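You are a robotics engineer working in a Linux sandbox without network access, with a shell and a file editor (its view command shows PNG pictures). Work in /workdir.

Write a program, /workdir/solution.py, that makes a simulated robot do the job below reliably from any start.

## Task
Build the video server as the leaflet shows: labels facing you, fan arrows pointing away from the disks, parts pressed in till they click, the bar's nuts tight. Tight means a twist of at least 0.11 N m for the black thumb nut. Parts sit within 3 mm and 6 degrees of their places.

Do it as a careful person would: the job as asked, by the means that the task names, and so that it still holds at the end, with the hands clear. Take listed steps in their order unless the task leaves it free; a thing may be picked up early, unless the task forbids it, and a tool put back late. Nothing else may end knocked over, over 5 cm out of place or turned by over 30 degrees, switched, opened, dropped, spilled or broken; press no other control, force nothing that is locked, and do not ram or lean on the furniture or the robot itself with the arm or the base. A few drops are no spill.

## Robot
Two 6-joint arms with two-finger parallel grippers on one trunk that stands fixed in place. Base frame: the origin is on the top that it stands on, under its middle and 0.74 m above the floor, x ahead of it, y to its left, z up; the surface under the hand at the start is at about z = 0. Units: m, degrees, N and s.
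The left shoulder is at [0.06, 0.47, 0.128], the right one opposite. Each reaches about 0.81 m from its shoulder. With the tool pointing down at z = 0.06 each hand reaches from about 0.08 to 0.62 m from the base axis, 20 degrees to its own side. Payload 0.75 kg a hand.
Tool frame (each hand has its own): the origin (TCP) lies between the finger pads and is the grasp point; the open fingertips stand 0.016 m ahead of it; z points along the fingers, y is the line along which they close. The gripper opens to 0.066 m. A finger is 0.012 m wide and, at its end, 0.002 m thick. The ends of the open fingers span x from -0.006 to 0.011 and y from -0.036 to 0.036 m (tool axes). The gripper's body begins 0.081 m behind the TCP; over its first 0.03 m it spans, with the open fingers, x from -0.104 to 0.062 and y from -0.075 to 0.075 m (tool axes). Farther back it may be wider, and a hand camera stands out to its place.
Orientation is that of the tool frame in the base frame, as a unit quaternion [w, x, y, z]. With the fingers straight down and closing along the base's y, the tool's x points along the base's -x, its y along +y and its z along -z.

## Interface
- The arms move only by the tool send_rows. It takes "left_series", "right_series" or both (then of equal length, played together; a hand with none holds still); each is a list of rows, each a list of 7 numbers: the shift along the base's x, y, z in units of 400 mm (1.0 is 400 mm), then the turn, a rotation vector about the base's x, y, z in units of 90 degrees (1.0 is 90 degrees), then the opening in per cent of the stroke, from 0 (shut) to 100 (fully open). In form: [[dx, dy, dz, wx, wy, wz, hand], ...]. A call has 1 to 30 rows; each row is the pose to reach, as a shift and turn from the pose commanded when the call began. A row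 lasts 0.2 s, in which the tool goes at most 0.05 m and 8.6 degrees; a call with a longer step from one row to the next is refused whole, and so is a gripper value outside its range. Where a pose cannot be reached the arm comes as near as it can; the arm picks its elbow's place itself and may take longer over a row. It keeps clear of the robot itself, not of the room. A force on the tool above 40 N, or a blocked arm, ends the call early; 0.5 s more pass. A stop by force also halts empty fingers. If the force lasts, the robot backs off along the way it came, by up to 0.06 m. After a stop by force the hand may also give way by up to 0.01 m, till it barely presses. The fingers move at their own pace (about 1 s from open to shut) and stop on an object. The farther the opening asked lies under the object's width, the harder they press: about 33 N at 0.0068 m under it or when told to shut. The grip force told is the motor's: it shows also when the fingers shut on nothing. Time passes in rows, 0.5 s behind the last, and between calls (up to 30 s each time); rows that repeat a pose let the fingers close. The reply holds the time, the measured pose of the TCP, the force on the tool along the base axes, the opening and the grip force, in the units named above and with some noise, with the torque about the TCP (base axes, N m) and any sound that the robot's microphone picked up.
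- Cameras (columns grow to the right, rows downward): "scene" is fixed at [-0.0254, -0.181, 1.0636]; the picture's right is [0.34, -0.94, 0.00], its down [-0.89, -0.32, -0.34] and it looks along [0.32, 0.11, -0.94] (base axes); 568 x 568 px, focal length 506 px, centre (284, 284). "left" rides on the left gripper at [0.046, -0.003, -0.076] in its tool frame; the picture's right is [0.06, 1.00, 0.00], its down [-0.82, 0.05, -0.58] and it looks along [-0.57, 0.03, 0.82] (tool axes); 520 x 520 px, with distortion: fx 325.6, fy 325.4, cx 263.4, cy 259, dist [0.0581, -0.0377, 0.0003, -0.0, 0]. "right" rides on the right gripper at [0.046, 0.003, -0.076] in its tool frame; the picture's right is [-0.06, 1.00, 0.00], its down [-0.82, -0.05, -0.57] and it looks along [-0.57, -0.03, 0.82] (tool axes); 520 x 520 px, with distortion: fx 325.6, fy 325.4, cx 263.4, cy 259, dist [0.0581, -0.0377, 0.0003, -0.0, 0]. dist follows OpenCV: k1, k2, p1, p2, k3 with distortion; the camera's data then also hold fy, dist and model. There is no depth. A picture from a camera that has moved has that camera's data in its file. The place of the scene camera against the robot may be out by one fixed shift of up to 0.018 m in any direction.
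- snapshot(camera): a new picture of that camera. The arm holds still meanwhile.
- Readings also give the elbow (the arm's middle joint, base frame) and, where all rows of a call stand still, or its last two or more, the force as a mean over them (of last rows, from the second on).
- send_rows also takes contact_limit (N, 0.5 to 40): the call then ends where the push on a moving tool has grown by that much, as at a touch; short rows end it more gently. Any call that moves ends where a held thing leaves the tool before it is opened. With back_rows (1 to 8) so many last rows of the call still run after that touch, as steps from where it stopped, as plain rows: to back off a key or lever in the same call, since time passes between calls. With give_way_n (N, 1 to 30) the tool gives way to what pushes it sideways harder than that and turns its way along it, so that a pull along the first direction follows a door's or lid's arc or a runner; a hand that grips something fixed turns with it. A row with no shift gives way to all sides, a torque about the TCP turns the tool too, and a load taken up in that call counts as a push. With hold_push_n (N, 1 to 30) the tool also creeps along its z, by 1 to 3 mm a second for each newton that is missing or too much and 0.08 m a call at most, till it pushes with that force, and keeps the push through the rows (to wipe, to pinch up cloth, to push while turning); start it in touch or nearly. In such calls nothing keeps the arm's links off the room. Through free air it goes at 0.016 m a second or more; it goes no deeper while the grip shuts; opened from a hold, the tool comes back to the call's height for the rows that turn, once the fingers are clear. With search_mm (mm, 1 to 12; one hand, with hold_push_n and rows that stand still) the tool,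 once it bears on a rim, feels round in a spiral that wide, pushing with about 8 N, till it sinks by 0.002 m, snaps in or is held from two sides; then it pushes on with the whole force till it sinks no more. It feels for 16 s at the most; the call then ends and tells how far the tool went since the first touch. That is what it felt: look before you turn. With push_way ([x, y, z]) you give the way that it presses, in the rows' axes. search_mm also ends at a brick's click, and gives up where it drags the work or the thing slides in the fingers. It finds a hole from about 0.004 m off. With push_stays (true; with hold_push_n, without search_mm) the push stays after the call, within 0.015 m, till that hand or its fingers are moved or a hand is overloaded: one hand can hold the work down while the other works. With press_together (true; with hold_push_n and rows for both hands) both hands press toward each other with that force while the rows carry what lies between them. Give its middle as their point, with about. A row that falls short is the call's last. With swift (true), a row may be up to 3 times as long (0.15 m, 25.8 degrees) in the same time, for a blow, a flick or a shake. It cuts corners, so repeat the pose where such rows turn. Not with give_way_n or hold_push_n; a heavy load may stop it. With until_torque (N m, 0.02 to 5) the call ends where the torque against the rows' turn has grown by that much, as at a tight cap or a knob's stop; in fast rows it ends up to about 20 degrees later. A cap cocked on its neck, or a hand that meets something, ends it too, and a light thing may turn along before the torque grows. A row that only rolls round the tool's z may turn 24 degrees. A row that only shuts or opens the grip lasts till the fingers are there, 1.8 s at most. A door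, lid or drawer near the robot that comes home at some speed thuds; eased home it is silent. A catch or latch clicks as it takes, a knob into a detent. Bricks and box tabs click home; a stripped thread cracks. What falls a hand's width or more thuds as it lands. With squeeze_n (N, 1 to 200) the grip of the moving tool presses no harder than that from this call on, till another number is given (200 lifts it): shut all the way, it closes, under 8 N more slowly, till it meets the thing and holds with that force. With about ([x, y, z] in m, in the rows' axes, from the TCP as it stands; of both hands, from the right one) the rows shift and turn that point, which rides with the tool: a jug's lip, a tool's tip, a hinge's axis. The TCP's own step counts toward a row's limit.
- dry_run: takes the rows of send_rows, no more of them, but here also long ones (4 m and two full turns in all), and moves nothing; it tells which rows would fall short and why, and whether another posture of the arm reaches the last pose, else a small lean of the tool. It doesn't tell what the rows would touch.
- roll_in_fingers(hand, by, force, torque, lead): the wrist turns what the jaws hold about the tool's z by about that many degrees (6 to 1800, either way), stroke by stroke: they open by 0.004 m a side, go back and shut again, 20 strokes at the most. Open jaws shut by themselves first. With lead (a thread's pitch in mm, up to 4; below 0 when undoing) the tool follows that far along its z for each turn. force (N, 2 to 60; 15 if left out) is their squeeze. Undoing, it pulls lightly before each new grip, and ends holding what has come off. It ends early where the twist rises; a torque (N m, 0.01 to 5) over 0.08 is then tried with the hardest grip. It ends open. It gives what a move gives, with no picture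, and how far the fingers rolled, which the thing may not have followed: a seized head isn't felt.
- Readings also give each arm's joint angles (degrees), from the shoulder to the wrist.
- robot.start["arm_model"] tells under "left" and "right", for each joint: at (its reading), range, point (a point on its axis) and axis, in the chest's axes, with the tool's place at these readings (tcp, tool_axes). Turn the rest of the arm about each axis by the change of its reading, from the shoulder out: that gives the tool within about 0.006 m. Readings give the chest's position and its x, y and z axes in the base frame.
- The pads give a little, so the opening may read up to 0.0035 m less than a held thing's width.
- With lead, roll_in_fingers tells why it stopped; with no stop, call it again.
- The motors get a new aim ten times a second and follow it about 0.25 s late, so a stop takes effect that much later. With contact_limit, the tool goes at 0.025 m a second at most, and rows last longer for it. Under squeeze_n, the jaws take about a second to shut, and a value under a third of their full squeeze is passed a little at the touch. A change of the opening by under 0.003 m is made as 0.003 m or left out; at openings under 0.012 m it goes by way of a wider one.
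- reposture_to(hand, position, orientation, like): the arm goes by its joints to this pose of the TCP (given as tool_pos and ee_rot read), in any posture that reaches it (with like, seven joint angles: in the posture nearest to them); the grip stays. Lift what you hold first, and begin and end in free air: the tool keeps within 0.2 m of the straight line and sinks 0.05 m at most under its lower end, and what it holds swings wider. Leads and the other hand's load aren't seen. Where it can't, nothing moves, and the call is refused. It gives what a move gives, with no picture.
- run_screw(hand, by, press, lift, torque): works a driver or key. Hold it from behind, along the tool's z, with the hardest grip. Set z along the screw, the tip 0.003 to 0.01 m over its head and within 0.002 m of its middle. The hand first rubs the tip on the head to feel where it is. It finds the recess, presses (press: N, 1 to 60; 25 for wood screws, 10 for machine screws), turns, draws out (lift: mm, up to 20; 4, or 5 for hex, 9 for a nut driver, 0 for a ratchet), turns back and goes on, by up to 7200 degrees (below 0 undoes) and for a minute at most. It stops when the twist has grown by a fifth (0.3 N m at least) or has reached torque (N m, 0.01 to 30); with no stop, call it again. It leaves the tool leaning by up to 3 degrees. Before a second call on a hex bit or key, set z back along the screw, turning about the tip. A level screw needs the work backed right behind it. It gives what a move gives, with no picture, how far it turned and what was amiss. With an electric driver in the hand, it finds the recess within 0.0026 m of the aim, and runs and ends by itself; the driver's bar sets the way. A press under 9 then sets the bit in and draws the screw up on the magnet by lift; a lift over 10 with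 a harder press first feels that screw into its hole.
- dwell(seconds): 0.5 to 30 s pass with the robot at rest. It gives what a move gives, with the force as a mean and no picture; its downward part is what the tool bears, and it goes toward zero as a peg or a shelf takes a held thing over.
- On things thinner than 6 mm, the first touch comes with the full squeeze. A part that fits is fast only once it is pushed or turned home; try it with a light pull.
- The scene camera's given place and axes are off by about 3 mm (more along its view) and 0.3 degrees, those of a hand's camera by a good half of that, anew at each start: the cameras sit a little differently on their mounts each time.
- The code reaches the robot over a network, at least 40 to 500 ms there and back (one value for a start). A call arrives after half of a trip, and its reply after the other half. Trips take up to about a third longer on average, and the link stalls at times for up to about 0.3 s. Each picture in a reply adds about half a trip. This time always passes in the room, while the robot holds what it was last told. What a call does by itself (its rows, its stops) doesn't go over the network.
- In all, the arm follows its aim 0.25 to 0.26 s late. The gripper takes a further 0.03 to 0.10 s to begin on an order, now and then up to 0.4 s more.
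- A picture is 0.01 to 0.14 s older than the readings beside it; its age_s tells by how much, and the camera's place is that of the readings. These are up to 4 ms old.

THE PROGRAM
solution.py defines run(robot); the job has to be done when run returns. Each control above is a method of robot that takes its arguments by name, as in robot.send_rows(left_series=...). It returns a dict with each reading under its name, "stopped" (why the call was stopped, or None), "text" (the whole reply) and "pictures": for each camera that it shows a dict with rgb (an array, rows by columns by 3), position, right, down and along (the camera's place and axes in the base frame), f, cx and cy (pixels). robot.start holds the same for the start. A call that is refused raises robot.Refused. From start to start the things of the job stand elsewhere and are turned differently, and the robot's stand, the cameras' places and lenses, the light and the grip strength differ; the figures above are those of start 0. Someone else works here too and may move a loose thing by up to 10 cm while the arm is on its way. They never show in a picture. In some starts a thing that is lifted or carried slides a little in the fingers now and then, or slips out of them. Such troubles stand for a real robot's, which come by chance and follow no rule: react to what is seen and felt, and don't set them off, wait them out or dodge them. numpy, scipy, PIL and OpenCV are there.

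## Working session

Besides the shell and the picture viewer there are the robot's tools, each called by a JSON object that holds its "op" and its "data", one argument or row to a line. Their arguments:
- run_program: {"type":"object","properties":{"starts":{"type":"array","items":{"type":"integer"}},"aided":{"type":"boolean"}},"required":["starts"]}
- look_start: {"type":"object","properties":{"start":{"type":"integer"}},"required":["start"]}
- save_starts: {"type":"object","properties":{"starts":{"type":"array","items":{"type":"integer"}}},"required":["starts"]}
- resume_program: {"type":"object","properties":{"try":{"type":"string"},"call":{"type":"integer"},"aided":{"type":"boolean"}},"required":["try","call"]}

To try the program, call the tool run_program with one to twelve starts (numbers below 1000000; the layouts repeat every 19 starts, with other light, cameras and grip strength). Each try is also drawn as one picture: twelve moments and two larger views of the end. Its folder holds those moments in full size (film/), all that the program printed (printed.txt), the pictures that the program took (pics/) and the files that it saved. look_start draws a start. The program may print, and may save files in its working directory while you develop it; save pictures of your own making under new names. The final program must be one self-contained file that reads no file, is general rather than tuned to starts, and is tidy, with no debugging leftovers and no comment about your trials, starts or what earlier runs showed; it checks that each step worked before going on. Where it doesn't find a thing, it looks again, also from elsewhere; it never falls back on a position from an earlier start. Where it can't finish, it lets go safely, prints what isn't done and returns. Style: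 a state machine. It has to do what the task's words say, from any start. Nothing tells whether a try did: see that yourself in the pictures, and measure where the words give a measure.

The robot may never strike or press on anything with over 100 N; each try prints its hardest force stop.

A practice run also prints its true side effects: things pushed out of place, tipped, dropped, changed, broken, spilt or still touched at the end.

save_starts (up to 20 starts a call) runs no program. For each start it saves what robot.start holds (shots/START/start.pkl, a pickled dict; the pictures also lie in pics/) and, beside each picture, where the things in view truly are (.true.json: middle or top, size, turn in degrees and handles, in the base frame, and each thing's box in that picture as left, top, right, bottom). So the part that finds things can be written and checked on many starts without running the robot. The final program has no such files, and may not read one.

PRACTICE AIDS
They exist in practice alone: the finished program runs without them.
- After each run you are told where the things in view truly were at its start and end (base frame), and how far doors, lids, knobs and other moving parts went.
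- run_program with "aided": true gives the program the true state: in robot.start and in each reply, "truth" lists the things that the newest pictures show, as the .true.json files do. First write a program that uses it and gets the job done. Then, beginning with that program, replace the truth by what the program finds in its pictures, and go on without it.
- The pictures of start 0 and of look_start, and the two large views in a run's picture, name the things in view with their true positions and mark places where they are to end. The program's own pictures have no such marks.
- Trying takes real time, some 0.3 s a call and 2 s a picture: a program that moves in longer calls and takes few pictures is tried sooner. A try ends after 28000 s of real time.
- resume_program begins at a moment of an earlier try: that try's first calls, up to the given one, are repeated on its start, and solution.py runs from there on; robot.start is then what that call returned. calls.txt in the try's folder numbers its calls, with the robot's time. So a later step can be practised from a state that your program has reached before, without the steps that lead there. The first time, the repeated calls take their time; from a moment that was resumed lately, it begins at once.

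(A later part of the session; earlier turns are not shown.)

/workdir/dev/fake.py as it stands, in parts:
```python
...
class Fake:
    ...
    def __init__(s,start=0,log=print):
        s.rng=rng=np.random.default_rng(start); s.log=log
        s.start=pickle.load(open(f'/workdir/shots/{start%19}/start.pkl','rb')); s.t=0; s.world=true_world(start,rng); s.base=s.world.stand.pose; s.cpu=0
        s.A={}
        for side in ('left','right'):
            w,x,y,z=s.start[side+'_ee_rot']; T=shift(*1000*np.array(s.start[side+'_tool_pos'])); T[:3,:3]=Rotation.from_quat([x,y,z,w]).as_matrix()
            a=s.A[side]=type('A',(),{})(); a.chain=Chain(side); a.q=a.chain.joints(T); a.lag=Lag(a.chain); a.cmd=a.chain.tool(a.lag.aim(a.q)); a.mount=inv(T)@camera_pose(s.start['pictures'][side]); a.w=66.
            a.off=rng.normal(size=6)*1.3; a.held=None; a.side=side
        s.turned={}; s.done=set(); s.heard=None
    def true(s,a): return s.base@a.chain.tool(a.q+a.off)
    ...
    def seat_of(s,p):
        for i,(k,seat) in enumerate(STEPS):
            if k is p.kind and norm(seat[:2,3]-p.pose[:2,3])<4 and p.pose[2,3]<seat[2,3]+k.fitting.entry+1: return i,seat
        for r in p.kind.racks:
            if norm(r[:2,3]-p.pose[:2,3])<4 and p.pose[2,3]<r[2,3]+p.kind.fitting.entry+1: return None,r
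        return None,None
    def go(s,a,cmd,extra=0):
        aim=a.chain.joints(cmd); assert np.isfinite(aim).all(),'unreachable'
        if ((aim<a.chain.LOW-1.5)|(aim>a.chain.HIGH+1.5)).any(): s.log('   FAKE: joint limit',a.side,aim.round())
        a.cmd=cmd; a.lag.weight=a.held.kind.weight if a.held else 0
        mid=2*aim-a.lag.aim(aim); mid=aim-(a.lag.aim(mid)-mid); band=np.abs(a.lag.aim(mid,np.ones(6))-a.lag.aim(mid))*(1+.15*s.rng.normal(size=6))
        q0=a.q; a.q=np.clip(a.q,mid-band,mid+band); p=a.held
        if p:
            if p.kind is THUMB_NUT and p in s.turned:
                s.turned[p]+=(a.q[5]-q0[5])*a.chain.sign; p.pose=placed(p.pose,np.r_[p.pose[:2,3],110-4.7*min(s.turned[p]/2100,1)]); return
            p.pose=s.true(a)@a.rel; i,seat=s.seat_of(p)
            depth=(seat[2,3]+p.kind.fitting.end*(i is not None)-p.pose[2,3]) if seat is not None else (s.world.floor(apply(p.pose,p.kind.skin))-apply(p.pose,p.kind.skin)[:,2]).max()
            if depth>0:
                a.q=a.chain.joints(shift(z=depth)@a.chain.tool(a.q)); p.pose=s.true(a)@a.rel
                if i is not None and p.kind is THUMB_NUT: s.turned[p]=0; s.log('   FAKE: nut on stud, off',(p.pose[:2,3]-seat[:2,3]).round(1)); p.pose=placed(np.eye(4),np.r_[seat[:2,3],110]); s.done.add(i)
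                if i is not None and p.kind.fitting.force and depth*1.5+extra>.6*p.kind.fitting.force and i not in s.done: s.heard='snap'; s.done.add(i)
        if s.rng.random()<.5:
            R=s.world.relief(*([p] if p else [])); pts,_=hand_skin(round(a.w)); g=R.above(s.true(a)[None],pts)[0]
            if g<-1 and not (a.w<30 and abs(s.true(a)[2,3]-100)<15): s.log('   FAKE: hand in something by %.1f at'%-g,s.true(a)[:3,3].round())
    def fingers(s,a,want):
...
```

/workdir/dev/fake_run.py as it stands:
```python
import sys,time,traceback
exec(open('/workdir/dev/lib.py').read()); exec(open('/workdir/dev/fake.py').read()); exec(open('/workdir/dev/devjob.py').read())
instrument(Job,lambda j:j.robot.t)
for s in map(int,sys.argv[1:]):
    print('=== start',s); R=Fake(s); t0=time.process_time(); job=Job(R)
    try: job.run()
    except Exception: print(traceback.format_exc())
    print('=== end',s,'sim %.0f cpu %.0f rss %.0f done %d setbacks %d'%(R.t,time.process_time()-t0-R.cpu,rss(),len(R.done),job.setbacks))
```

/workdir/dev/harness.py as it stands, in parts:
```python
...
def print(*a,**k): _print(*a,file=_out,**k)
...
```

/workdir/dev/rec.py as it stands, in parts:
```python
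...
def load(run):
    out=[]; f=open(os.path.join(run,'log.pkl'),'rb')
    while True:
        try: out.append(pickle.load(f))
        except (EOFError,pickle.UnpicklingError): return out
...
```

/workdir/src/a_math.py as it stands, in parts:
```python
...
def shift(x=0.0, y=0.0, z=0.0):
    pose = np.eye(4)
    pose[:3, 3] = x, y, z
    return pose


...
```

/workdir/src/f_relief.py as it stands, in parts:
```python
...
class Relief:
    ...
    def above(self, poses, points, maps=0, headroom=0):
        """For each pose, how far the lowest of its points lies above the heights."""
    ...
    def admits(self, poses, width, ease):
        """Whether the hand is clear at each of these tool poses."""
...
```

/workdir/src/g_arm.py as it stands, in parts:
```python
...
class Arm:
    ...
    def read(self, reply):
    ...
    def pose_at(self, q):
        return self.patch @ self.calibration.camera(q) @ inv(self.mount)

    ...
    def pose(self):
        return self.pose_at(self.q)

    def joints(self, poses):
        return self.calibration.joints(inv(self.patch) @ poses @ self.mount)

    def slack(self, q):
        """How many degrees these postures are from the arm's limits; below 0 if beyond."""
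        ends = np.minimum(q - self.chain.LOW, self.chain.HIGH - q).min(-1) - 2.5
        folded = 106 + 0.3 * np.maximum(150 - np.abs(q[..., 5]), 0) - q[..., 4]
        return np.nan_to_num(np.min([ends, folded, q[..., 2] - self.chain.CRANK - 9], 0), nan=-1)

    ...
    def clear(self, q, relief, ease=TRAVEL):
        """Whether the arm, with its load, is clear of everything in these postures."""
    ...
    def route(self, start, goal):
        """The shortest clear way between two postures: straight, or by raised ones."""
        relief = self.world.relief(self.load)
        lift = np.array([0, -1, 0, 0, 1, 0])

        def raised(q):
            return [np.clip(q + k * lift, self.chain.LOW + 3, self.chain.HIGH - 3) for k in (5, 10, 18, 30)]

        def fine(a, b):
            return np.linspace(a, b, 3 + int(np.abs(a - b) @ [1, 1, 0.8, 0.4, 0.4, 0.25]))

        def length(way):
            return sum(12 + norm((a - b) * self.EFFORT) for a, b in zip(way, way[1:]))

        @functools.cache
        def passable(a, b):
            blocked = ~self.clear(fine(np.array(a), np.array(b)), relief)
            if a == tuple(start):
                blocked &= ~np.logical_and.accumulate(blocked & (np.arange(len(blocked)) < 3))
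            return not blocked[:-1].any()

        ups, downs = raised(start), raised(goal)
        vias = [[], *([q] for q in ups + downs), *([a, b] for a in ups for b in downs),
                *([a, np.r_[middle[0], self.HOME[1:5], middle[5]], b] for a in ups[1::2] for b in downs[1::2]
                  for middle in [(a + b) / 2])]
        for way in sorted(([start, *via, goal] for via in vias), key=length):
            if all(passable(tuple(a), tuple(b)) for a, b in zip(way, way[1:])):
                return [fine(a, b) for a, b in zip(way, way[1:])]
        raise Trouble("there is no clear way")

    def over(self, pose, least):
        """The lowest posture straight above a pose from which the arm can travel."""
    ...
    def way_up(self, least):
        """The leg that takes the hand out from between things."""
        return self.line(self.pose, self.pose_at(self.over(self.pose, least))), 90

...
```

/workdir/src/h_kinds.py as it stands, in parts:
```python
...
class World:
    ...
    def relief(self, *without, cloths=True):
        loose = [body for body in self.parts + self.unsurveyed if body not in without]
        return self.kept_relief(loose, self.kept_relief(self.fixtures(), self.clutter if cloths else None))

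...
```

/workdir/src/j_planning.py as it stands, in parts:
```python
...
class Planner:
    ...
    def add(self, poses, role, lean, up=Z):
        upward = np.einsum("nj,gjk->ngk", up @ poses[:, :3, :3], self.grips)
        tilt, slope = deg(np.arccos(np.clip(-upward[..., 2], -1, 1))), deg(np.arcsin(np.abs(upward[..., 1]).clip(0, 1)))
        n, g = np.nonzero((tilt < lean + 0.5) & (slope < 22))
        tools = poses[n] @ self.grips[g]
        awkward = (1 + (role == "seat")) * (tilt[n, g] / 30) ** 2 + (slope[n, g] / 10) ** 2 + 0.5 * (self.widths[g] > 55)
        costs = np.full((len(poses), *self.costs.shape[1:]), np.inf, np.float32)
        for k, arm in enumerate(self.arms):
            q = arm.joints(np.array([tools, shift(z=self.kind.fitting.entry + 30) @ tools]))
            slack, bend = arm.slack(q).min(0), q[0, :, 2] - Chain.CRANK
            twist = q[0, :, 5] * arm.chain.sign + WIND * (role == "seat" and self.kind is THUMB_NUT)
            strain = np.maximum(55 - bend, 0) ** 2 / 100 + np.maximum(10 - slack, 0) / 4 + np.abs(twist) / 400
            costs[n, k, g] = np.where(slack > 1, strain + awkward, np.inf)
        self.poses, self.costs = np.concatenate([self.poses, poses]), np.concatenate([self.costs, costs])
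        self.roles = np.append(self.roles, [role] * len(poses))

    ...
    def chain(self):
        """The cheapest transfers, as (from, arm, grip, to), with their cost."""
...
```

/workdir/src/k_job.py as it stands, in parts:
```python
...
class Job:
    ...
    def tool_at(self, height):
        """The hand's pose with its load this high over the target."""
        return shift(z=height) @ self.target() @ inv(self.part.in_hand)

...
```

```bash
cd /workdir; sed -i 's/up @ poses\[:, :3, :3\], self.grips)/up @ poses[:, :3, :3], self.grips[:, :3, :3])/' src/j_planning.py; time python dev/fake_run.py 1 2>&1 | cut -c1-200 | tail -n +19 | head -150
```

```text
      thumb nut [-86.  346.9  14. ] up [-0. -0.  1.] share 0.84 ev [0.]
      thumb nut [160. 304.  14.] up [-0.  0.  1.] share 0.84 ev [0.]
      push pin [ 222.  -257.9    6.6] up [1. 0. 0.] share 0.84 ev [0.]
      push pin [ 120.9 -130.9   14.5] up [ 1. -0.  0.] share 0.83 ev [0.]
   0   50.8 cpu  0.0 l plan     heat sink right w40 ->seat [-64. -90.  35.] cost 0.2 tilt 0/0 q [[31, 31, 84, 0, 65, -58], [59, 20, 99, 1, 61, -30]]
   0   57.3 cpu  0.4 r approach heat sink [ 130. -205.   22.] up [0. 0. 1.] share 0.99 ev [0.]
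   0   60.9 cpu  0.1 r grasp    width 39.7 miss [-0.5  0.   0.5 -0.   0.   0. ]
   0   60.9 cpu  0.1 r carry    share 0.99 in hand [ 0.   0.   0.5  0.  -0.   0. ] ev [0.]
Trouble in carry: there is no clear way
   0   63.4 cpu  0.3 r recover  
   0   63.4 cpu  0.0 r plan     heat sink right w41 ->seat [-64. -90.  35.] cost 0.1 tilt 0/0 q [[31, 29, 83, 1, 68, -59], [59, 20, 99, 1, 61, -30]]
   0   63.4 cpu  0.1 r carry    share 1.00 in hand [ 0.  0.  0.  0.  0. -0.] ev [0.]
Trouble in carry: there is no clear way
   0   65.9 cpu  0.3 r recover  
   0   65.9 cpu  0.0 r plan     heat sink right w41 ->seat [-64. -90.  35.] cost 0.1 tilt 0/0 q [[31, 28, 82, 1, 70, -59], [59, 20, 99, 1, 61, -30]]
   0   65.9 cpu  0.0 r carry    share 1.00 in hand [ 0.  0.  0. -0. -0.  0.] ev [0.]
Trouble in carry: there is no clear way
   0   68.4 cpu  0.3 r recover  
   0   68.4 cpu  0.0 r plan     heat sink right w41 ->seat [-64. -90.  35.] cost 0.1 tilt 0/0 q [[31, 28, 81, 1, 72, -59], [59, 20, 99, 1, 61, -30]]
   0   68.4 cpu  0.0 r carry    share 1.00 in hand [ 0.  0.  0. -0.  0.  0.] ev [0.]
Trouble in carry: there is no clear way
   0   70.9 cpu  0.3 r recover  
   0   70.9 cpu  0.0 r plan     heat sink right w41 ->seat [-64. -90.  35.] cost 0.1 tilt 0/0 q [[31, 27, 79, 1, 75, -59], [59, 20, 99, 1, 61, -30]]
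   0   70.9 cpu  0.1 r carry    share 1.00 in hand [ 0.  0.  0.  0. -0. -0.] ev [0.]
Trouble in carry: there is no clear way
   0   73.4 cpu  0.4 r recover  
   0   73.4 cpu  0.0 r plan     heat sink right w41 ->seat [-64. -90.  35.] cost 0.1 tilt 0/0 q [[31, 26, 77, 1, 77, -59], [59, 20, 99, 1, 61, -30]]
   0   73.4 cpu  0.1 r carry    share 1.00 in hand [ 0.  0.  0. -0.  0.  0.] ev [0.]
Trouble in carry: there is no clear way
   0   75.9 cpu  0.4 r recover  
   0   75.9 cpu  0.0 r plan     heat sink right w41 ->seat [-64. -90.  35.] cost 0.1 tilt 0/0 q [[31, 25, 75, 1, 80, -59], [59, 20, 99, 1, 61, -30]]
   0   75.9 cpu  0.1 r carry    share 1.00 in hand [ 0.  0.  0. -0.  0. -0.] ev [0.]
Trouble in carry: there is no clear way
   0   78.4 cpu  0.4 r recover  
   0   78.4 cpu  0.0 r plan     heat sink right w41 ->seat [-64. -90.  35.] cost 0.1 tilt 0/0 q [[31, 25, 73, 1, 83, -59], [59, 20, 99, 1, 61, -30]]
   0   78.4 cpu  0.1 r carry    share 1.00 in hand [ 0.  0.  0. -0.  0. -0.] ev [0.]
Trouble in carry: there is no clear way
   0   80.9 cpu  0.4 r recover  
   0   80.9 cpu  0.0 r plan     heat sink right w41 ->seat [-64. -90.  35.] cost 0.1 tilt 1/0 q [[31, 25, 71, 1, 85, -59], [59, 20, 99, 1, 61, -30]]
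   0   80.9 cpu  0.1 r carry    share 1.00 in hand [ 0.  0.  0.  0. -0.  0.] ev [0.]
Trouble in carry: there is no clear way
   0   83.4 cpu  0.3 r recover  
   0   83.4 cpu  0.0 r plan     heat sink right w41 ->seat [-64. -90.  35.] cost 0.1 tilt 1/0 q [[31, 25, 68, 1, 88, -59], [59, 20, 99, 1, 61, -30]]
   0   83.4 cpu  0.1 r carry    share 1.00 in hand [ 0.  0.  0.  0. -0.  0.] ev [0.]
Trouble in carry: there is no clear way
   0   85.9 cpu  0.4 r recover  
   0   85.9 cpu  0.0 r plan     heat sink right w41 ->seat [-64. -90.  35.] cost 0.1 tilt 1/0 q [[31, 25, 66, 1, 91, -59], [59, 20, 99, 1, 61, -30]]
   0   85.9 cpu  0.1 r carry    share 1.00 in hand [ 0.  0.  0.  0. -0. -0.] ev [0.]
Trouble in carry: there is no clear way
   0   88.4 cpu  0.3 r recover  
   0   88.4 cpu  0.0 r plan     heat sink right w41 ->seat [-64. -90.  35.] cost 0.1 tilt 1/0 q [[31, 25, 63, 1, 94, -59], [59, 20, 99, 1, 61, -30]]
   0   88.4 cpu  0.1 r carry    share 1.00 in hand [ 0.  0.  0.  0. -0. -0.] ev [0.]
Trouble in carry: there is no clear way
   0   90.9 cpu  0.3 r recover  
   0   90.9 cpu  0.0 r plan     heat sink right w41 ->seat [-64. -90.  35.] cost 0.1 tilt 1/0 q [[31, 25, 63, 1, 94, -59], [59, 20, 99, 1, 61, -30]]
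Trouble in plan: the heat sink keeps needing a new plan
Not done: the heat sink.
Not done: the push pin.
Not done: the push pin.
Not done: the memory module.
Not done: the memory module.
Not done: the camera power card.
Not done: the power module.
Not done: the case fan.
Not done: the case fan.
Not done: the red disk.
Not done: the yellow disk.
Not done: the green disk.
Not done: the blue disk.
Not done: the disk clamp bar.
Not done: the thumb nut.
Not done: the thumb nut.
   FAKE: heat sink put down, moves 128.6 mm 1.0 deg
   0  102.2 cpu  0.0 r finish   
   0  102.2 cpu  0.1 r give_up  
=== end 1 sim 102 cpu 12 rss 272 done 0 setbacks 13
real	0m16.856s
user	0m16.435s
sys	0m0.416s
```

```bash
cd /workdir; cat > /tmp/dbg1.py <<'E'
import sys,time,traceback
exec(open('/workdir/dev/lib.py').read()); exec(open('/workdir/dev/fake.py').read()); exec(open('/workdir/dev/devjob.py').read())
R=Fake(1); job=Job(R); st=job.survey
while st.__name__!='carry': st=st()
arm=job.arm; goal=job.tool_at(12+4.4); over=arm.over(goal,0); print(arm.pose_at(over)[:3,3],goal[:3,3]); up=arm.way_up(20)[0][-1]; print(arm.pose_at(up)[:3,3])
rel=job.world.relief(arm.load)
for q in (up,over):
  for k in (0,1,2,3,5,10,18,30):
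    qq=(q+k*np.array([0,-1,0,0,1,0]))[None]; P=arm.pose_at(qq); print(k,P[0,:3,3],arm.clear(qq,rel),rel.admits(P,40,TRAVEL),rel.above(P@arm.load.in_hand,arm.load.kind.skin,3,8))
E
python /tmp/dbg1.py
```

```text
[-64.2  -86.98  67.56] [-64.2  -86.98  67.56]
[ 129.48 -201.96   58.5 ]
0 [ 129.48 -201.96   58.5 ] [ True] [ True] [12.03]
1 [ 127.48 -203.18   66.76] [ True] [ True] [20.29]
2 [ 125.36 -204.48   74.98] [ True] [ True] [28.51]
3 [ 123.12 -205.86   83.15] [ True] [ True] [36.68]
5 [ 118.27 -208.82   99.35] [ True] [ True] [52.88]
10 [ 104.06 -217.52  138.9 ] [ True] [ True] [92.43]
18 [  75.38 -235.09  198.73] [ True] [ True] [92.28]
30 [  19.79 -269.16  278.27] [ True] [ True] [179.8]
0 [-64.2  -86.98  67.56] [ True] [ True] [4.1]
1 [-65.45 -89.14  74.86] [ True] [ True] [10.4]
2 [-66.77 -91.41  82.12] [ True] [ True] [15.66]
3 [-68.15 -93.78  89.34] [False] [ True] [-12.62]
5 [-71.09 -98.86 103.61] [ True] [ True] [1.65]
10 [ -79.53 -113.41  138.33] [ True] [ True] [36.37]
18 [ -96.1  -141.96  190.46] [ True] [ True] [84.]
30 [-127.37 -195.83  258.78] [ True] [ True] [212.32]
```

```bash
cd /workdir; python - <<'E'
s=open('src/g_arm.py').read()
s=s.replace('''        lift = np.array([0, -1, 0, 0, 1, 0])

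        def raised(q):
            return [np.clip(q + k * lift, self.chain.LOW + 3, self.chain.HIGH - 3) for k in (5, 10, 18, 30)]
''','''
        def raised(q):
            straight = self.joints(np.array([shift(z=height) @ self.pose_at(q) for height in (35, 80)]))
            swung = np.clip(q + np.outer((5, 12, 20, 30), [0, -1, 0, 0, 1, 0]), self.chain.LOW + 3, self.chain.HIGH - 3)
            return [*straight[self.slack(straight) > -1], *swung]
''')
open('src/g_arm.py','w').write(s)
E
time python dev/fake_run.py 1 2>&1 | cut -c1-200 | tail -n +23 | head -190
```

```text
   0   69.6 cpu  0.0 r insert   height -0.0 miss [-0.3 -0.2 -0.  -0.1  0.   0. ] clicked False F [0, 0, 0]
   FAKE: heat sink let go in seat off 0.4 mm 0.2 deg 
   0   72.8 cpu  0.0 r release  
The heat sink is in.
   0   73.9 cpu  0.3 r check    
   0   73.9 cpu  0.1 r plan     push pin right w13 ->spot [-180.  -80.    7.] cost 24.8 tilt 15/0 q [[41, 50, 53, -3, 92, -104], [75, 19, 108, 1, 53, -14]]
   0   77.2 cpu  0.2 r approach push pin [ 121.  -131.    14.3] up [ 0.97 -0.26 -0.  ] share 1.00 ev [0.]
   0   80.8 cpu  0.0 r grasp    width 12.5 miss [ 0.  -0.2  0.6 -0.  -0.  -0. ]
   0   85.7 cpu  0.2 r carry    share 1.00 in hand [-0.1 -0.   0.5 -0.   0.  -0.3] ev [0.]
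   0   88.1 cpu  0.0 r set_down height -0.2 miss [-0.2  0.4  0.   0.1 -0.   0. ] clicked False F [0, 0, 0]
   FAKE: push pin put down, moves 0.0 mm 0.2 deg
   0   91.3 cpu  0.0 r release  
   0   91.3 cpu  0.1 r plan     push pin right w13 ->rack [ 135. -290.   19.] cost 12.7 tilt 38/53 q [[79, 44, 74, -6, 100, -10], [-2, 29, 106, 61, 65, -128]]
   0   94.0 cpu  0.2 r approach push pin [-180.2  -79.6    6.5] up [ 1. -0.  0.] share 1.00 ev [0.]
   0   97.6 cpu  0.0 r grasp    width 12.5 miss [-0.2 -0.3  0.3 -0.1  0.   0. ]
   0  105.5 cpu  0.3 r carry    share 1.00 in hand [-0.5 -0.   0.   0.  -0.1 -0. ] ev [0.]
   0  109.5 cpu  0.0 r insert   height 0.0 miss [-0.1 -0.3  0.  -0.   0.1  0. ] clicked False F [0, 0, 0]
   FAKE: push pin let go in rack off 0.4 mm 0.1 deg 
   0  112.7 cpu  0.0 r release  
   0  112.7 cpu  0.0 r plan     push pin right w13 ->seat [ -64. -126.   30.] cost 1.6 tilt 0/0 q [[21, 25, 93, 1, 62, 6], [57, 15, 107, 1, 58, -33]]
   0  117.6 cpu  0.2 r approach push pin [ 135.3 -290.3   19.2] up [0. 0. 1.] share 1.00 ev [0.]
   0  121.2 cpu  0.0 r grasp    width 12.4 miss [-0.1 -0.1  0.4 -0.1  0.  -0. ]
   0  127.1 cpu  0.3 r carry    share 1.00 in hand [-0.1  0.   0.4 -0.  -0.  -0. ] ev [0.]
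   0  131.1 cpu  0.0 r insert   height 0.7 miss [ 0.   0.2  0.   0.  -0.   0. ] clicked False F [0, 0, 0]
   FAKE: hand in something by 3.1 at [ -67. -126.   41.]
   FAKE: hand in something by 9.5 at [ -68. -128.   38.]
   FAKE: hand in something by 10.2 at [ -68. -128.   38.]
   FAKE: hand in something by 10.2 at [ -68. -128.   38.]
   FAKE: hand in something by 10.2 at [ -68. -128.   38.]
   FAKE: hand in something by 6.9 at [ -67. -127.   38.]
   FAKE: hand in something by 6.8 at [ -68. -128.   38.]
   FAKE: hand in something by 6.8 at [ -67. -127.   38.]
   FAKE: hand in something by 9.6 at [ -68. -128.   38.]
   FAKE: hand in something by 6.8 at [ -68. -128.   38.]
   FAKE: hand in something by 6.8 at [ -67. -127.   38.]
   FAKE: hand in something by 6.8 at [ -67. -127.   38.]
   FAKE: hand in something by 6.8 at [ -67. -127.   38.]
   0  139.9 cpu  0.0 r press    height -11.3 miss [-3.4 -5.3 -0.1 -1.6  1.   0. ] clicked False F [0, 0, 0]
Trouble in press: the push pin does not click
   FAKE: hand in something by 6.8 at [ -68. -128.   38.]
   FAKE: hand in something by 5.1 at [ -68. -128.   43.]
   0  142.9 cpu  0.3 r recover  
   0  142.9 cpu  0.0 r plan     push pin right w13 ->seat [ -64. -126.   30.] cost 1.6 tilt 2/0 q [[56, 10, 104, 1, 69, 177], [57, 15, 107, 1, 58, -33]]
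   0  145.8 cpu  0.3 r carry    share 0.94 in hand [-0.  -0.   0.1 -0.   0.   0. ] ev [0.]
   0  149.8 cpu  0.0 r insert   height 0.9 miss [ 0.1  0.3  0.   0.1 -0.   0. ] clicked False F [0, 0, 0]
   FAKE: hand in something by 1.4 at [ -66. -126.   43.]
   FAKE: hand in something by 6.4 at [ -68. -128.   38.]
   FAKE: hand in something by 6.4 at [ -68. -128.   38.]
   FAKE: hand in something by 6.4 at [ -68. -128.   38.]
   FAKE: hand in something by 10.2 at [ -68. -128.   38.]
   FAKE: hand in something by 10.2 at [ -68. -128.   38.]
   FAKE: hand in something by 6.9 at [ -67. -127.   38.]
   FAKE: hand in something by 6.8 at [ -67. -127.   38.]
   FAKE: hand in something by 6.8 at [ -67. -127.   38.]
   FAKE: hand in something by 6.8 at [ -67. -127.   38.]
   FAKE: hand in something by 10.2 at [ -68. -128.   38.]
   FAKE: hand in something by 10.2 at [ -68. -128.   38.]
   0  158.5 cpu  0.0 r press    height -11.4 miss [-3.7 -5.8 -0.1 -1.8  1.1 -0.2] clicked False F [0, 0, 0]
Trouble in press: the push pin does not click
   FAKE: hand in something by 10.2 at [ -68. -128.   38.]
   0  161.5 cpu  0.3 r recover  
   0  161.5 cpu  0.0 r plan     push pin right w13 ->seat [ -64. -126.   30.] cost 1.6 tilt 2/0 q [[56, 10, 104, 1, 69, 177], [57, 15, 107, 1, 58, -33]]
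   0  164.4 cpu  0.3 r carry    share 1.00 in hand [-0.1  0.   0.1 -0.  -0.1  0. ] ev [0.]
   0  168.4 cpu  0.0 r insert   height 0.9 miss [ 0.3  0.1  0.   0.1 -0.1 -0. ] clicked False F [0, 0, 0]
   FAKE: hand in something by 1.4 at [ -67. -126.   43.]
   FAKE: hand in something by 5.2 at [ -67. -128.   39.]
   FAKE: hand in something by 5.2 at [ -67. -128.   39.]
   FAKE: hand in something by 9.3 at [ -68. -128.   39.]
   FAKE: hand in something by 9.5 at [ -68. -128.   38.]
   FAKE: hand in something by 9.6 at [ -68. -128.   38.]
   FAKE: hand in something by 10.1 at [ -68. -128.   38.]
   FAKE: hand in something by 6.8 at [ -67. -127.   38.]
   FAKE: hand in something by 6.8 at [ -67. -127.   38.]
   FAKE: hand in something by 6.8 at [ -67. -128.   38.]
   FAKE: hand in something by 10.1 at [ -68. -128.   38.]
   FAKE: hand in something by 10.1 at [ -68. -128.   38.]
   FAKE: hand in something by 10.1 at [ -67. -128.   38.]
   0  177.2 cpu  0.0 r press    height -11.4 miss [-3.2 -5.6 -0.1 -1.7  1.  -0.1] clicked False F [0, 0, 0]
Trouble in press: the push pin does not click
   FAKE: hand in something by 4.9 at [ -68. -128.   43.]
   0  180.1 cpu  0.3 r recover  
   0  180.1 cpu  0.0 r plan     push pin right w13 ->seat [ -64. -126.   30.] cost 1.6 tilt 2/0 q [[56, 10, 103, 1, 69, 177], [57, 15, 107, 1, 58, -33]]
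   0  183.0 cpu  0.3 r carry    share 1.00 in hand [-0.  -0.  -0.   0.  -0.1  0. ] ev [0.]
   0  187.0 cpu  0.0 r insert   height 0.7 miss [-0.2 -0.3  0.   0.  -0.   0. ] clicked False F [0, 0, 0]
   FAKE: hand in something by 2.0 at [ -67. -126.   42.]
   FAKE: hand in something by 10.2 at [ -68. -128.   38.]
   FAKE: hand in something by 10.2 at [ -68. -128.   38.]
   FAKE: hand in something by 10.2 at [ -68. -128.   38.]
   FAKE: hand in something by 10.2 at [ -68. -128.   38.]
   FAKE: hand in something by 6.8 at [ -67. -127.   38.]
   FAKE: hand in something by 6.8 at [ -67. -127.   38.]
   FAKE: hand in something by 6.8 at [ -67. -127.   38.]
   FAKE: hand in something by 6.8 at [ -67. -127.   38.]
   FAKE: hand in something by 10.2 at [ -68. -128.   38.]
   FAKE: hand in something by 6.8 at [ -67. -127.   38.]
   FAKE: hand in something by 6.8 at [ -67. -127.   38.]
   FAKE: hand in something by 10.1 at [ -68. -128.   38.]
   FAKE: hand in something by 10.1 at [ -68. -128.   38.]
   FAKE: hand in something by 10.1 at [ -68. -128.   38.]
   0  195.8 cpu  0.0 r press    height -11.3 miss [-3.4 -5.4 -0.1 -1.7  1.1 -0.1] clicked False F [0, 0, 0]
Trouble in press: the push pin does not click
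   FAKE: hand in something by 10.1 at [ -68. -128.   38.]
   0  198.8 cpu  0.3 r recover  
   0  198.8 cpu  0.0 r plan     push pin right w13 ->seat [ -64. -126.   30.] cost 1.6 tilt 2/0 q [[56, 10, 104, 1, 69, 177], [57, 15, 107, 0, 58, -33]]
   0  201.7 cpu  0.3 r carry    share 0.94 in hand [-0.   0.   0.1  0.   0.1 -0. ] ev [0.]
   0  205.7 cpu  0.0 r insert   height 0.8 miss [ 0.1  0.4  0.   0.  -0.   0. ] clicked False F [0, 0, 0]
   FAKE: hand in something by 9.1 at [ -68. -128.   39.]
   FAKE: hand in something by 9.2 at [ -68. -128.   39.]
   FAKE: hand in something by 6.8 at [ -68. -128.   38.]
   FAKE: hand in something by 10.2 at [ -68. -128.   38.]
   FAKE: hand in something by 6.8 at [ -68. -128.   38.]
   FAKE: hand in something by 6.8 at [ -68. -127.   38.]
   FAKE: hand in something by 6.8 at [ -68. -128.   38.]
   FAKE: hand in something by 6.8 at [ -67. -127.   38.]
   0  214.5 cpu  0.0 r press    height -11.4 miss [-3.2 -4.9 -0.1 -1.6  1.  -0.1] clicked False F [0, 0, 0]
Trouble in press: the push pin does not click
   FAKE: hand in something by 6.8 at [ -67. -127.   38.]
   0  217.4 cpu  0.3 r recover  
   0  217.4 cpu  0.0 r plan     push pin right w13 ->seat [ -64. -126.   30.] cost 1.6 tilt 2/0 q [[56, 10, 103, 1, 69, 177], [57, 15, 107, 1, 58, -33]]
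   0  220.3 cpu  0.3 r carry    share 1.00 in hand [-0.1 -0.  -0.   0.1 -0.2  0. ] ev [0.]
   0  224.3 cpu  0.0 r insert   height 0.5 miss [ 0.   0.1 -0.  -0.  -0.   0. ] clicked False F [0, 0, 0]
   FAKE: hand in something by 6.1 at [ -67. -127.   38.]
   FAKE: hand in something by 6.1 at [ -67. -127.   38.]
   FAKE: hand in something by 10.1 at [ -68. -128.   38.]
   FAKE: hand in something by 6.8 at [ -68. -128.   38.]
   FAKE: hand in something by 6.8 at [ -68. -128.   38.]
   FAKE: hand in something by 6.8 at [ -67. -127.   38.]
   FAKE: hand in something by 6.8 at [ -67. -127.   38.]
   FAKE: hand in something by 6.7 at [ -67. -128.   38.]
   FAKE: hand in something by 6.7 at [ -67. -127.   38.]
   FAKE: hand in something by 6.7 at [ -67. -127.   38.]
   FAKE: hand in something by 6.7 at [ -67. -128.   38.]
   0  233.1 cpu  0.0 r press    height -11.4 miss [-2.9 -4.9 -0.1 -1.5  0.9 -0.1] clicked False F [0, 0, 0]
Trouble in press: the push pin does not click
   0  236.1 cpu  0.3 r recover  
   0  236.1 cpu  0.0 r plan     push pin right w13 ->seat [ -64. -126.   30.] cost 1.6 tilt 2/0 q [[56, 10, 104, 0, 68, 177], [57, 15, 107, 1, 58, -33]]
   0  239.0 cpu  0.3 r carry    share 1.00 in hand [-0.   0.   0.  -0.  -0.1 -0. ] ev [0.]
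   0  243.0 cpu  0.0 r insert   height 0.3 miss [ 0.1  0.1 -0.  -0.   0.  -0. ] clicked False F [0, 0, 0]
   FAKE: hand in something by 3.0 at [ -66. -126.   41.]
   FAKE: hand in something by 6.6 at [ -68. -128.   38.]
   FAKE: hand in something by 6.6 at [ -68. -128.   38.]
   FAKE: hand in something by 6.6 at [ -68. -128.   38.]
   FAKE: hand in something by 6.6 at [ -68. -128.   38.]
   FAKE: hand in something by 6.6 at [ -68. -128.   38.]
   FAKE: hand in something by 6.8 at [ -67. -127.   38.]
   FAKE: hand in something by 6.8 at [ -68. -128.   38.]
   FAKE: hand in something by 6.8 at [ -67. -127.   38.]
   FAKE: hand in something by 6.8 at [ -67. -127.   38.]
   FAKE: hand in something by 6.8 at [ -67. -127.   38.]
   FAKE: hand in something by 6.7 at [ -67. -127.   38.]
   0  251.8 cpu  0.0 r press    height -11.3 miss [-2.6 -4.5 -0.1 -1.4  0.8 -0.1] clicked False F [0, 0, 0]
Trouble in press: the push pin does not click
   FAKE: hand in something by 6.7 at [ -67. -127.   38.]
   0  254.5 cpu  0.3 r recover  
   0  254.5 cpu  0.0 r plan     push pin right w13 ->seat [ -64. -126.   30.] cost 1.6 tilt 2/0 q [[56, 11, 104, 0, 67, 177], [57, 15, 107, 1, 58, -33]]
   0  257.2 cpu  0.3 r carry    share 0.94 in hand [ 0.   0.   0.1 -0.   0.1 -0. ] ev [0.]
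   0  261.2 cpu  0.0 r insert   height 0.3 miss [ 0.1  0.1  0.   0.   0.  -0. ] clicked False F [0, 0, 0]
   FAKE: hand in something by 6.0 at [ -67. -127.   39.]
   FAKE: hand in something by 6.0 at [ -67. -127.   39.]
   FAKE: hand in something by 6.7 at [ -67. -127.   38.]
   FAKE: hand in something by 6.7 at [ -67. -127.   38.]
   FAKE: hand in something by 6.7 at [ -67. -127.   38.]
   FAKE: hand in something by 6.9 at [ -67. -127.   38.]
   FAKE: hand in something by 6.9 at [ -67. -127.   38.]
   FAKE: hand in something by 6.9 at [ -67. -127.   38.]
   FAKE: hand in something by 6.8 at [ -67. -127.   38.]
   FAKE: hand in something by 6.8 at [ -67. -127.   38.]
   FAKE: hand in something by 6.8 at [ -67. -127.   38.]
   0  270.0 cpu  0.0 r press    height -11.4 miss [-3.1 -5.1 -0.1 -1.5  1.  -0.1] clicked False F [0, 0, 0]
Trouble in press: the push pin does not click
   FAKE: hand in something by 6.8 at [ -67. -127.   38.]
   0  273.0 cpu  0.2 r recover  
   0  273.0 cpu  0.0 r plan     push pin right w13 ->seat [ -64. -126.   30.] cost 1.6 tilt 2/0 q [[56, 10, 104, 1, 69, 177], [57, 15, 107, 1, 58, -33]]
   0  275.9 cpu  0.3 r carry    share 1.00 in hand [ 0.   0.1 -0.  -0.   0.1 -0. ] ev [0.]
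   0  279.9 cpu  0.0 r insert   height 0.6 miss [ 0.1  0.2  0.   0.  -0.   0. ] clicked False F [0, 0, 0]
   FAKE: hand in something by 1.5 at [ -66. -126.   43.]
   FAKE: hand in something by 6.8 at [ -68. -128.   38.]
   FAKE: hand in something by 6.9 at [ -67. -127.   38.]
   FAKE: hand in something by 6.9 at [ -67. -127.   38.]
   FAKE: hand in something by 6.9 at [ -67. -127.   38.]
   FAKE: hand in something by 6.9 at [ -67. -127.   38.]
   FAKE: hand in something by 6.9 at [ -67. -127.   38.]
   FAKE: hand in something by 6.8 at [ -67. -127.   38.]
   0  288.7 cpu  0.0 r press    height -11.3 miss [-2.8 -5.  -0.1 -1.6  0.9 -0.1] clicked False F [0, 0, 0]
Trouble in press: the push pin does not click
   FAKE: hand in something by 6.8 at [ -67. -127.   38.]
   FAKE: hand in something by 5.8 at [ -67. -128.   42.]
   0  291.6 cpu  0.2 r recover  
   0  291.6 cpu  0.0 r plan     push pin right w13 ->seat [ -64. -126.   30.] cost 1.6 tilt 2/0 q [[56, 10, 103, 1, 69, 177], [57, 15, 107, 1, 58, -33]]
   0  294.5 cpu  0.2 r carry    share 1.00 in hand [-0.  -0.  -0.   0.  -0.2  0. ] ev [0.]
real	0m22.242s
user	0m21.615s
sys	0m0.488s
```

```bash
cd /workdir; python - <<'E'
s=open('dev/fake.py').read()
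s=s.replace("""            p.pose=s.true(a)@a.rel; i,seat=s.seat_of(p)
""","""            i,seat=s.seat_of(p); old=p.pose; p.pose=s.true(a)@a.rel
            if seat is not None and old[2,3]<seat[2,3]+1.5 and p.pose[2,3]<seat[2,3]+.5:
                deep=seat[2,3]-p.pose[2,3]; a.q=q0; p.pose=old
                if i is not None and p.kind.fitting.force and deep*1.5+extra>.6*p.kind.fitting.force and i not in s.done: s.heard='snap'; s.done.add(i)
                return
            i,seat=s.seat_of(p)
""")
s=s.replace("if g<-1 and not (a.w<30 and abs(s.true(a)[2,3]-100)<15): s.log(","if g<-1 and s.t>s.quiet and not (a.w<30 and abs(s.true(a)[2,3]-100)<15): s.quiet=s.t+5; s.log(")
s=s.replace("s.turned={};","s.quiet=0; s.turned={};")
open('dev/fake.py','w').write(s)
E
time python dev/fake_run.py 1 > /tmp/f1.txt 2>&1; grep -v "grasp \|carry \|release \|check \|^      [a-z]* [a-z]" /tmp/f1.txt | cut -c1-170 | head -120
```

```text
/workdir/src/f_relief.py:75: RuntimeWarning: invalid value encountered in cast
  i = np.clip((x + (0.5 - float(self.LOW[0]))).astype(np.int32), 0, self.SIZE[0] - 1)
/workdir/src/f_relief.py:76: RuntimeWarning: invalid value encountered in cast
  j = np.clip((y + (0.5 - float(self.LOW[1]))).astype(np.int32), 0, self.SIZE[1] - 1)
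=== start 1
   0   50.8 cpu 10.1 l survey   missing {}
   0   50.8 cpu  0.0 l plan     heat sink right w40 ->seat [-64. -90.  35.] cost 0.2 tilt 0/0 q [[31, 31, 84, 0, 65, -58], [59, 20, 99, 1, 61, -30]]
   0   57.3 cpu  0.4 r approach heat sink [ 130. -205.   22.] up [0. 0. 1.] share 0.99 ev [0.]
   0   69.6 cpu  0.0 r insert   height -0.0 miss [-0.1  0.2 -0.  -0.   0.   0. ] clicked False F [0, 0, 0]
   FAKE: heat sink let go in seat off 0.2 mm 0.1 deg 
The heat sink is in.
   0   73.9 cpu  0.1 r plan     push pin right w13 ->spot [-180.  -80.    7.] cost 24.8 tilt 15/0 q [[41, 50, 53, -3, 92, -104], [75, 19, 108, 1, 53, -14]]
   0   77.2 cpu  0.2 r approach push pin [ 121.  -131.    14.4] up [ 0.97 -0.26 -0.  ] share 1.00 ev [0.]
   0   88.1 cpu  0.0 r set_down height -0.1 miss [ 0.1  0.6  0.   0.1 -0.   0. ] clicked False F [0, 0, 0]
   FAKE: push pin put down, moves 0.0 mm 0.2 deg
   0   91.3 cpu  0.1 r plan     push pin right w13 ->rack [ 135. -290.   19.] cost 12.7 tilt 38/53 q [[79, 44, 74, -6, 100, -10], [-2, 29, 106, 61, 65, -128]]
   0   94.0 cpu  0.2 r approach push pin [-179.9  -79.4    6.5] up [ 1. -0.  0.] share 1.00 ev [0.]
   0  109.5 cpu  0.0 r insert   height 0.9 miss [-0.4 -0.   0.  -0.  -0.  -0. ] clicked False F [0, 0, 0]
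   FAKE: push pin let go in rack off 1.0 mm 0.0 deg 
   0  112.7 cpu  0.0 r plan     push pin right w13 ->seat [ -64. -126.   30.] cost 1.6 tilt 0/0 q [[21, 25, 93, 1, 62, 6], [57, 15, 107, 1, 58, -33]]
   0  117.6 cpu  0.2 r approach push pin [ 135.3 -290.3   19.2] up [ 0. -0.  1.] share 1.00 ev [0.]
   0  131.1 cpu  0.0 r insert   height 0.8 miss [ 0.2  0.2  0.   0.  -0.  -0. ] clicked False F [0, 0, 0]
   0  133.1 cpu  0.0 r press    height 0.8 miss [ 0.1  0.2  0.   0.   0.  -0. ] clicked True F [0, 0, 0]
   FAKE: push pin let go in seat off 0.9 mm 0.1 deg 
The push pin is in.
   0  136.3 cpu  0.2 r plan     push pin right w13 ->spot [-240. -120.    7.] cost 19.8 tilt 30/30 q [[11, 55, 49, 27, 91, -119], [69, 20, 113, 27, 68, -139]]
   0  144.0 cpu  0.3 r approach push pin [ 222.  -258.     6.5] up [ 1. -0. -0.] share 1.00 ev [0.]
   0  158.1 cpu  0.0 r set_down height -0.1 miss [-0.2  0.3  0.   0.1  0.   0. ] clicked True F [0, 0, 0]
   FAKE: push pin put down, moves 0.0 mm 0.2 deg
   0  161.3 cpu  0.0 r plan     push pin right w13 ->seat [-64. -54.  30.] cost 6.7 tilt 53/38 q [[114, 20, 129, -60, 63, 144], [74, 44, 67, -25, 96, -43]]
   0  172.4 cpu  0.3 r approach push pin [-240.1 -119.7    6.4] up [ 1. -0.  0.] share 1.00 ev [0.]
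   0  189.9 cpu  0.0 r insert   height 1.0 miss [ 0.2 -0.1 -0.   0.  -0.  -0. ] clicked False F [0, 0, 0]
   0  191.9 cpu  0.0 r press    height 0.9 miss [ 0.  -0.1  0.   0.   0.  -0. ] clicked True F [0, 0, 0]
   FAKE: push pin let go in seat off 0.9 mm 0.2 deg 
The push pin is in.
   0  199.4 cpu  0.4 r examine  memory module [ -13. -305.   23.] up [ 0. -0.  1.] share 1.00 ev [31. -2.]
   0  199.4 cpu  0.0 r plan     memory module right w4 ->seat [-16. -90.  33.] cost 0.4 tilt 0/0 q [[28, 2, 128, 1, 50, 118], [54, 25, 92, 1, 63, -36]]
   0  207.3 cpu  0.2 r approach memory module [ -12.9 -305.    23. ] up [-0. -0.  1.] share 0.98 ev [31. -2.]
   0  224.0 cpu  0.0 r insert   height 1.0 miss [ 0.2  0.3  0.   0.1 -0.1  0.1] clicked False F [0, 0, 0]
   0  226.0 cpu  0.0 r press    height 1.0 miss [ 0.2  0.3  0.   0.1 -0.1  0. ] clicked True F [0, 0, 0]
   FAKE: memory module let go in seat off 1.2 mm 0.2 deg 
The memory module is in.
   0  233.5 cpu  0.2 r examine  memory module [ -55.1 -305.    22.9] up [-0.01 -0.01  1.  ] share 0.96 ev [32.  0.]
   0  233.5 cpu  0.0 r plan     memory module right w4 ->seat [ 12. -90.  33.] cost 0.4 tilt 1/0 q [[32, -4, 136, 1, 48, 123], [51, 28, 87, 1, 65, -38]]
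   0  242.0 cpu  0.2 r approach memory module [ -55.  -305.    22.9] up [-0.01 -0.    1.  ] share 0.98 ev [32.  0.]
   0  258.9 cpu  0.0 r insert   height 0.8 miss [-0.  0.  0.  0. -0.  0.] clicked False F [0, 0, 0]
   0  260.9 cpu  0.0 r press    height 0.8 miss [-0.  0.  0.  0. -0.  0.] clicked True F [0, 0, 0]
   FAKE: memory module let go in seat off 0.8 mm 0.1 deg 
The memory module is in.
   0  264.1 cpu  0.0 r plan     camera power card right w2 ->seat [ 42. -90.  44.] cost 0.3 tilt 0/0 q [[24, 6, 118, 1, 56, -65], [48, 30, 80, 1, 71, -41]]
   0  267.4 cpu  0.4 r approach camera power card [  32. -310.   34.] up [-0.  0.  1.] share 0.99 ev [13.  0.]
   0  279.7 cpu  0.0 r insert   height 0.2 miss [ 0.1  0.2 -0.  -0.  -0.  -0. ] clicked False F [0, 0, 0]
   0  281.9 cpu  0.0 r press    height 0.2 miss [ 0.1  0.2 -0.  -0.  -0.  -0. ] clicked True F [0, 0, 0]
   FAKE: camera power card let go in seat off 0.3 mm 0.0 deg 
The camera power card is in.
   0  288.6 cpu  0.3 r examine  power module [  66. -364.   21.] up [ 1. -0.  0.] share 1.00 ev [   0. -188.  -54. -263.]
   0  288.6 cpu  0.4 r plan     power module right w46 ->spot [  20. -440.   46.] cost 23.6 tilt 45/45 q [[-12, 18, 120, 50, 64, -133], [1, 30, 94, 2, 102, 1]]
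   0  293.9 cpu  0.3 r approach power module [  66.  -363.9   20.9] up [1. 0. 0.] share 1.00 ev [   0. -226.  -54. -300.]
   0  306.8 cpu  0.0 r set_down height 0.0 miss [ 0.5 -0.1  0.  -0.1 -0.2  0. ] clicked True F [0, 0, 0]
   FAKE: power module put down, moves 0.1 mm 0.2 deg
   0  310.2 cpu  0.2 r plan     power module right w26 ->spot [ 180. -440.   23.] cost 12.8 tilt 45/45 q [[29, 15, 122, -39, 75, -39], [-12, 15, 123, 80, 27, -110]]
   0  315.1 cpu  0.3 r approach power module [  20.5 -440.1   46. ] up [-0. -1.  0.] share 1.00 ev [   0. -226.  -54. -300.]
   0  329.6 cpu  0.0 r set_down height 0.1 miss [ 0.2 -0.2 -0.  -0.  -0.1 -0.1] clicked True F [0, 0, 0]
   FAKE: power module put down, moves 0.1 mm 0.1 deg
   0  332.8 cpu  0.0 r plan     power module right w26 ->seat [ 78. -90.  41.] cost 1.9 tilt 8/8 q [[-1, 23, 96, 5, 55, -33], [43, 31, 79, 7, 65, -49]]
   0  335.7 cpu  0.2 r approach power module [ 180.2 -440.3   23. ] up [-0.  0.  1.] share 1.00 ev [  48. -178.  -54. -300.]
   0  348.4 cpu  0.0 r insert   height 0.6 miss [ 0.2  0.1 -0.  -0.  -0.   0. ] clicked False F [0, 0, 0]
   0  350.4 cpu  0.0 r press    height 0.6 miss [ 0.1  0.2  0.   0.  -0.   0. ] clicked True F [0, 0, 0]
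   FAKE: power module let go in seat off 0.7 mm 0.0 deg 
The power module is in.
   0  353.6 cpu  0.0 r plan     case fan right w25 ->seat [42. -6. 46.] cost 0.7 tilt 10/10 q [[41, 11, 110, -8, 52, 46], [57, 39, 63, -8, 73, 59]]
   0  357.7 cpu  0.2 r approach case fan [  35. -205.   38.] up [ 0. -0.  1.] share 1.00 ev [189.  25.  25. -29. -52. -95. -49. -49.]
   0  370.0 cpu  0.0 r insert   height 0.1 miss [-0.3  0.2 -0.  -0.   0.1 -0. ] clicked False F [0, 0, 0]
   0  372.2 cpu  0.0 r press    height 0.1 miss [-0.3  0.2 -0.  -0.   0.1 -0. ] clicked True F [0, 0, 0]
   FAKE: case fan let go in seat off 0.4 mm 0.1 deg 
The case fan is in.
   0  375.4 cpu  0.0 r plan     case fan right w25 ->seat [-42.  -6.  46.] cost 0.3 tilt 0/0 q [[47, 4, 119, 1, 57, 48], [61, 34, 72, 1, 75, 62]]
   0  378.1 cpu  0.2 r approach case fan [ -55. -205.   38.] up [-0.  0.  1.] share 1.00 ev [207. -32.  21.  21.  -7. -25. -25. -81.]
   0  390.2 cpu  0.0 r insert   height 0.6 miss [-0.1  0.4  0.   0.1 -0.  -0. ] clicked False F [0, 0, 0]
   0  392.4 cpu  0.0 r press    height 0.6 miss [-0.1  0.4  0.   0.1 -0.  -0. ] clicked True F [0, 0, 0]
   FAKE: case fan let go in seat off 0.7 mm 0.1 deg 
The case fan is in.
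   0  395.6 cpu  0.0 r plan     red disk left w15 ->seat [-54.  84.  56.] cost 1.7 tilt 0/0 q [[34, 2, 116, 0, 62, -55], [61, 25, 81, 0, 74, -28]]
   0  403.1 cpu  0.3 l approach red disk [ -5.  305.   46.3] up [-0.  0.  1.] share 1.00 ev [112. -43.]
   0  416.2 cpu  0.0 l insert   height 1.3 miss [ 0.1 -0.4  0.  -0.1 -0.1 -0. ] clicked False F [0, 0, 0]
   0  418.6 cpu  0.0 l press    height 1.3 miss [-0.1  0.1 -0.   0.  -0.  -0. ] clicked True F [0, 0, 0]
   FAKE: red disk let go in seat off 1.3 mm 0.1 deg 
The red disk is in.
   0  421.8 cpu  0.0 l plan     yellow disk left w15 ->seat [-18.  84.  56.] cost 0.4 tilt 0/0 q [[26, 14, 99, -1, 66, 117], [57, 28, 75, 0, 76, -32]]
   0  428.3 cpu  0.2 l approach yellow disk [ 85.  305.   46.3] up [-0. -0.  1.] share 1.00 ev [ 51. -40.]
   0  445.2 cpu  0.0 l insert   height 0.1 miss [ 0.  -0.1 -0.   0.   0.   0. ] clicked False F [0, 0, 0]
   0  447.6 cpu  0.0 l press    height 0.1 miss [ 0.  -0.1 -0.   0.   0.   0. ] clicked True F [0, 0, 0]
   FAKE: yellow disk let go in seat off 0.1 mm 0.1 deg 
The yellow disk is in.
   0  450.8 cpu  0.0 l plan     green disk left w15 ->seat [18. 84. 56.] cost 0.4 tilt 0/0 q [[38, -5, 125, -1, 60, 129], [54, 32, 68, 0, 79, -36]]
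   0  457.3 cpu  0.2 l approach green disk [-50.  305.   46.3] up [-0.  0.  1.] share 1.00 ev [ 70. -56.]
   0  474.8 cpu  0.0 l insert   height 0.0 miss [-0.  -0.2 -0.   0.   0.   0. ] clicked False F [0, 0, 0]
   0  477.2 cpu  0.0 l press    height 0.0 miss [-0.  -0.2 -0.   0.   0.   0. ] clicked True F [0, 0, 0]
   FAKE: green disk let go in seat off 0.2 mm 0.1 deg 
The green disk is in.
   0  480.4 cpu  0.0 l plan     blue disk left w15 ->seat [54. 84. 56.] cost 2.0 tilt 5/5 q [[32, 9, 107, -5, 67, 124], [49, 34, 66, 3, 76, -41]]
   0  486.9 cpu  0.2 l approach blue disk [ 40.  305.   46.4] up [-0. -0.  1.] share 1.00 ev [ 51. -50.]
   0  504.4 cpu  0.0 l insert   height 0.6 miss [-0.1 -0.3  0.  -0.   0.  -0. ] clicked False F [0, 0, 0]
   0  506.8 cpu  0.0 l press    height 0.6 miss [-0.1 -0.3  0.  -0.   0.  -0. ] clicked True F [0, 0, 0]
   FAKE: blue disk let go in seat off 0.7 mm 0.0 deg 
The blue disk is in.
   0  510.0 cpu  0.0 l plan     disk clamp bar left w18 ->seat [ 0. 84. 97.] cost 0.3 tilt 0/0 q [[44, 19, 103, 0, 57, 45], [55, 29, 71, -1, 80, 56]]
   0  514.5 cpu  0.2 l approach disk clamp bar [ 10. 205.  20.] up [-0. -0.  1.] share 1.00 ev [0.]
   0  526.0 cpu  0.0 l insert   height 1.3 miss [ 0.2 -0.5  0.  -0.1 -0.1  0. ] clicked False F [0, 0, 0]
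   FAKE: disk clamp bar let go in seat off 1.4 mm 0.2 deg 
The disk clamp bar is in.
   0  530.3 cpu  0.0 l plan     thumb nut left w20 ->seat [-84.  84. 105.] cost 0.1 tilt 0/0 q [[36, -7, 140, 0, 46, 22], [64, 20, 83, -1, 76, 155]]
   0  533.4 cpu  0.2 l approach thumb nut [-86. 347.  14.] up [-0.  0.  1.] share 1.00 ev [0.]
   FAKE: nut on stud, off [-0.2 -0.2]
   0  545.5 cpu  0.0 l insert   height 3.0 miss [-0.3  0.   0.   0.   0.1  0. ] clicked False F [0, 0, 0]
   0  618.0 cpu  1.8 l screw    
The thumb nut is in.
   0  622.2 cpu  0.0 l plan     thumb nut left w20 ->seat [ 84.  84. 105.] cost 0.7 tilt 0/6 q [[23, 31, 84, 0, 64, -7], [48, 36, 58, 0, 80, 153]]
   0  625.9 cpu  0.2 l approach thumb nut [160.  304.   14.1] up [0. 0. 1.] share 1.00 ev [0.]
   FAKE: nut on stud, off [ 0.4 -0.6]
real	0m31.780s
user	0m31.434s
sys	0m0.340s
```

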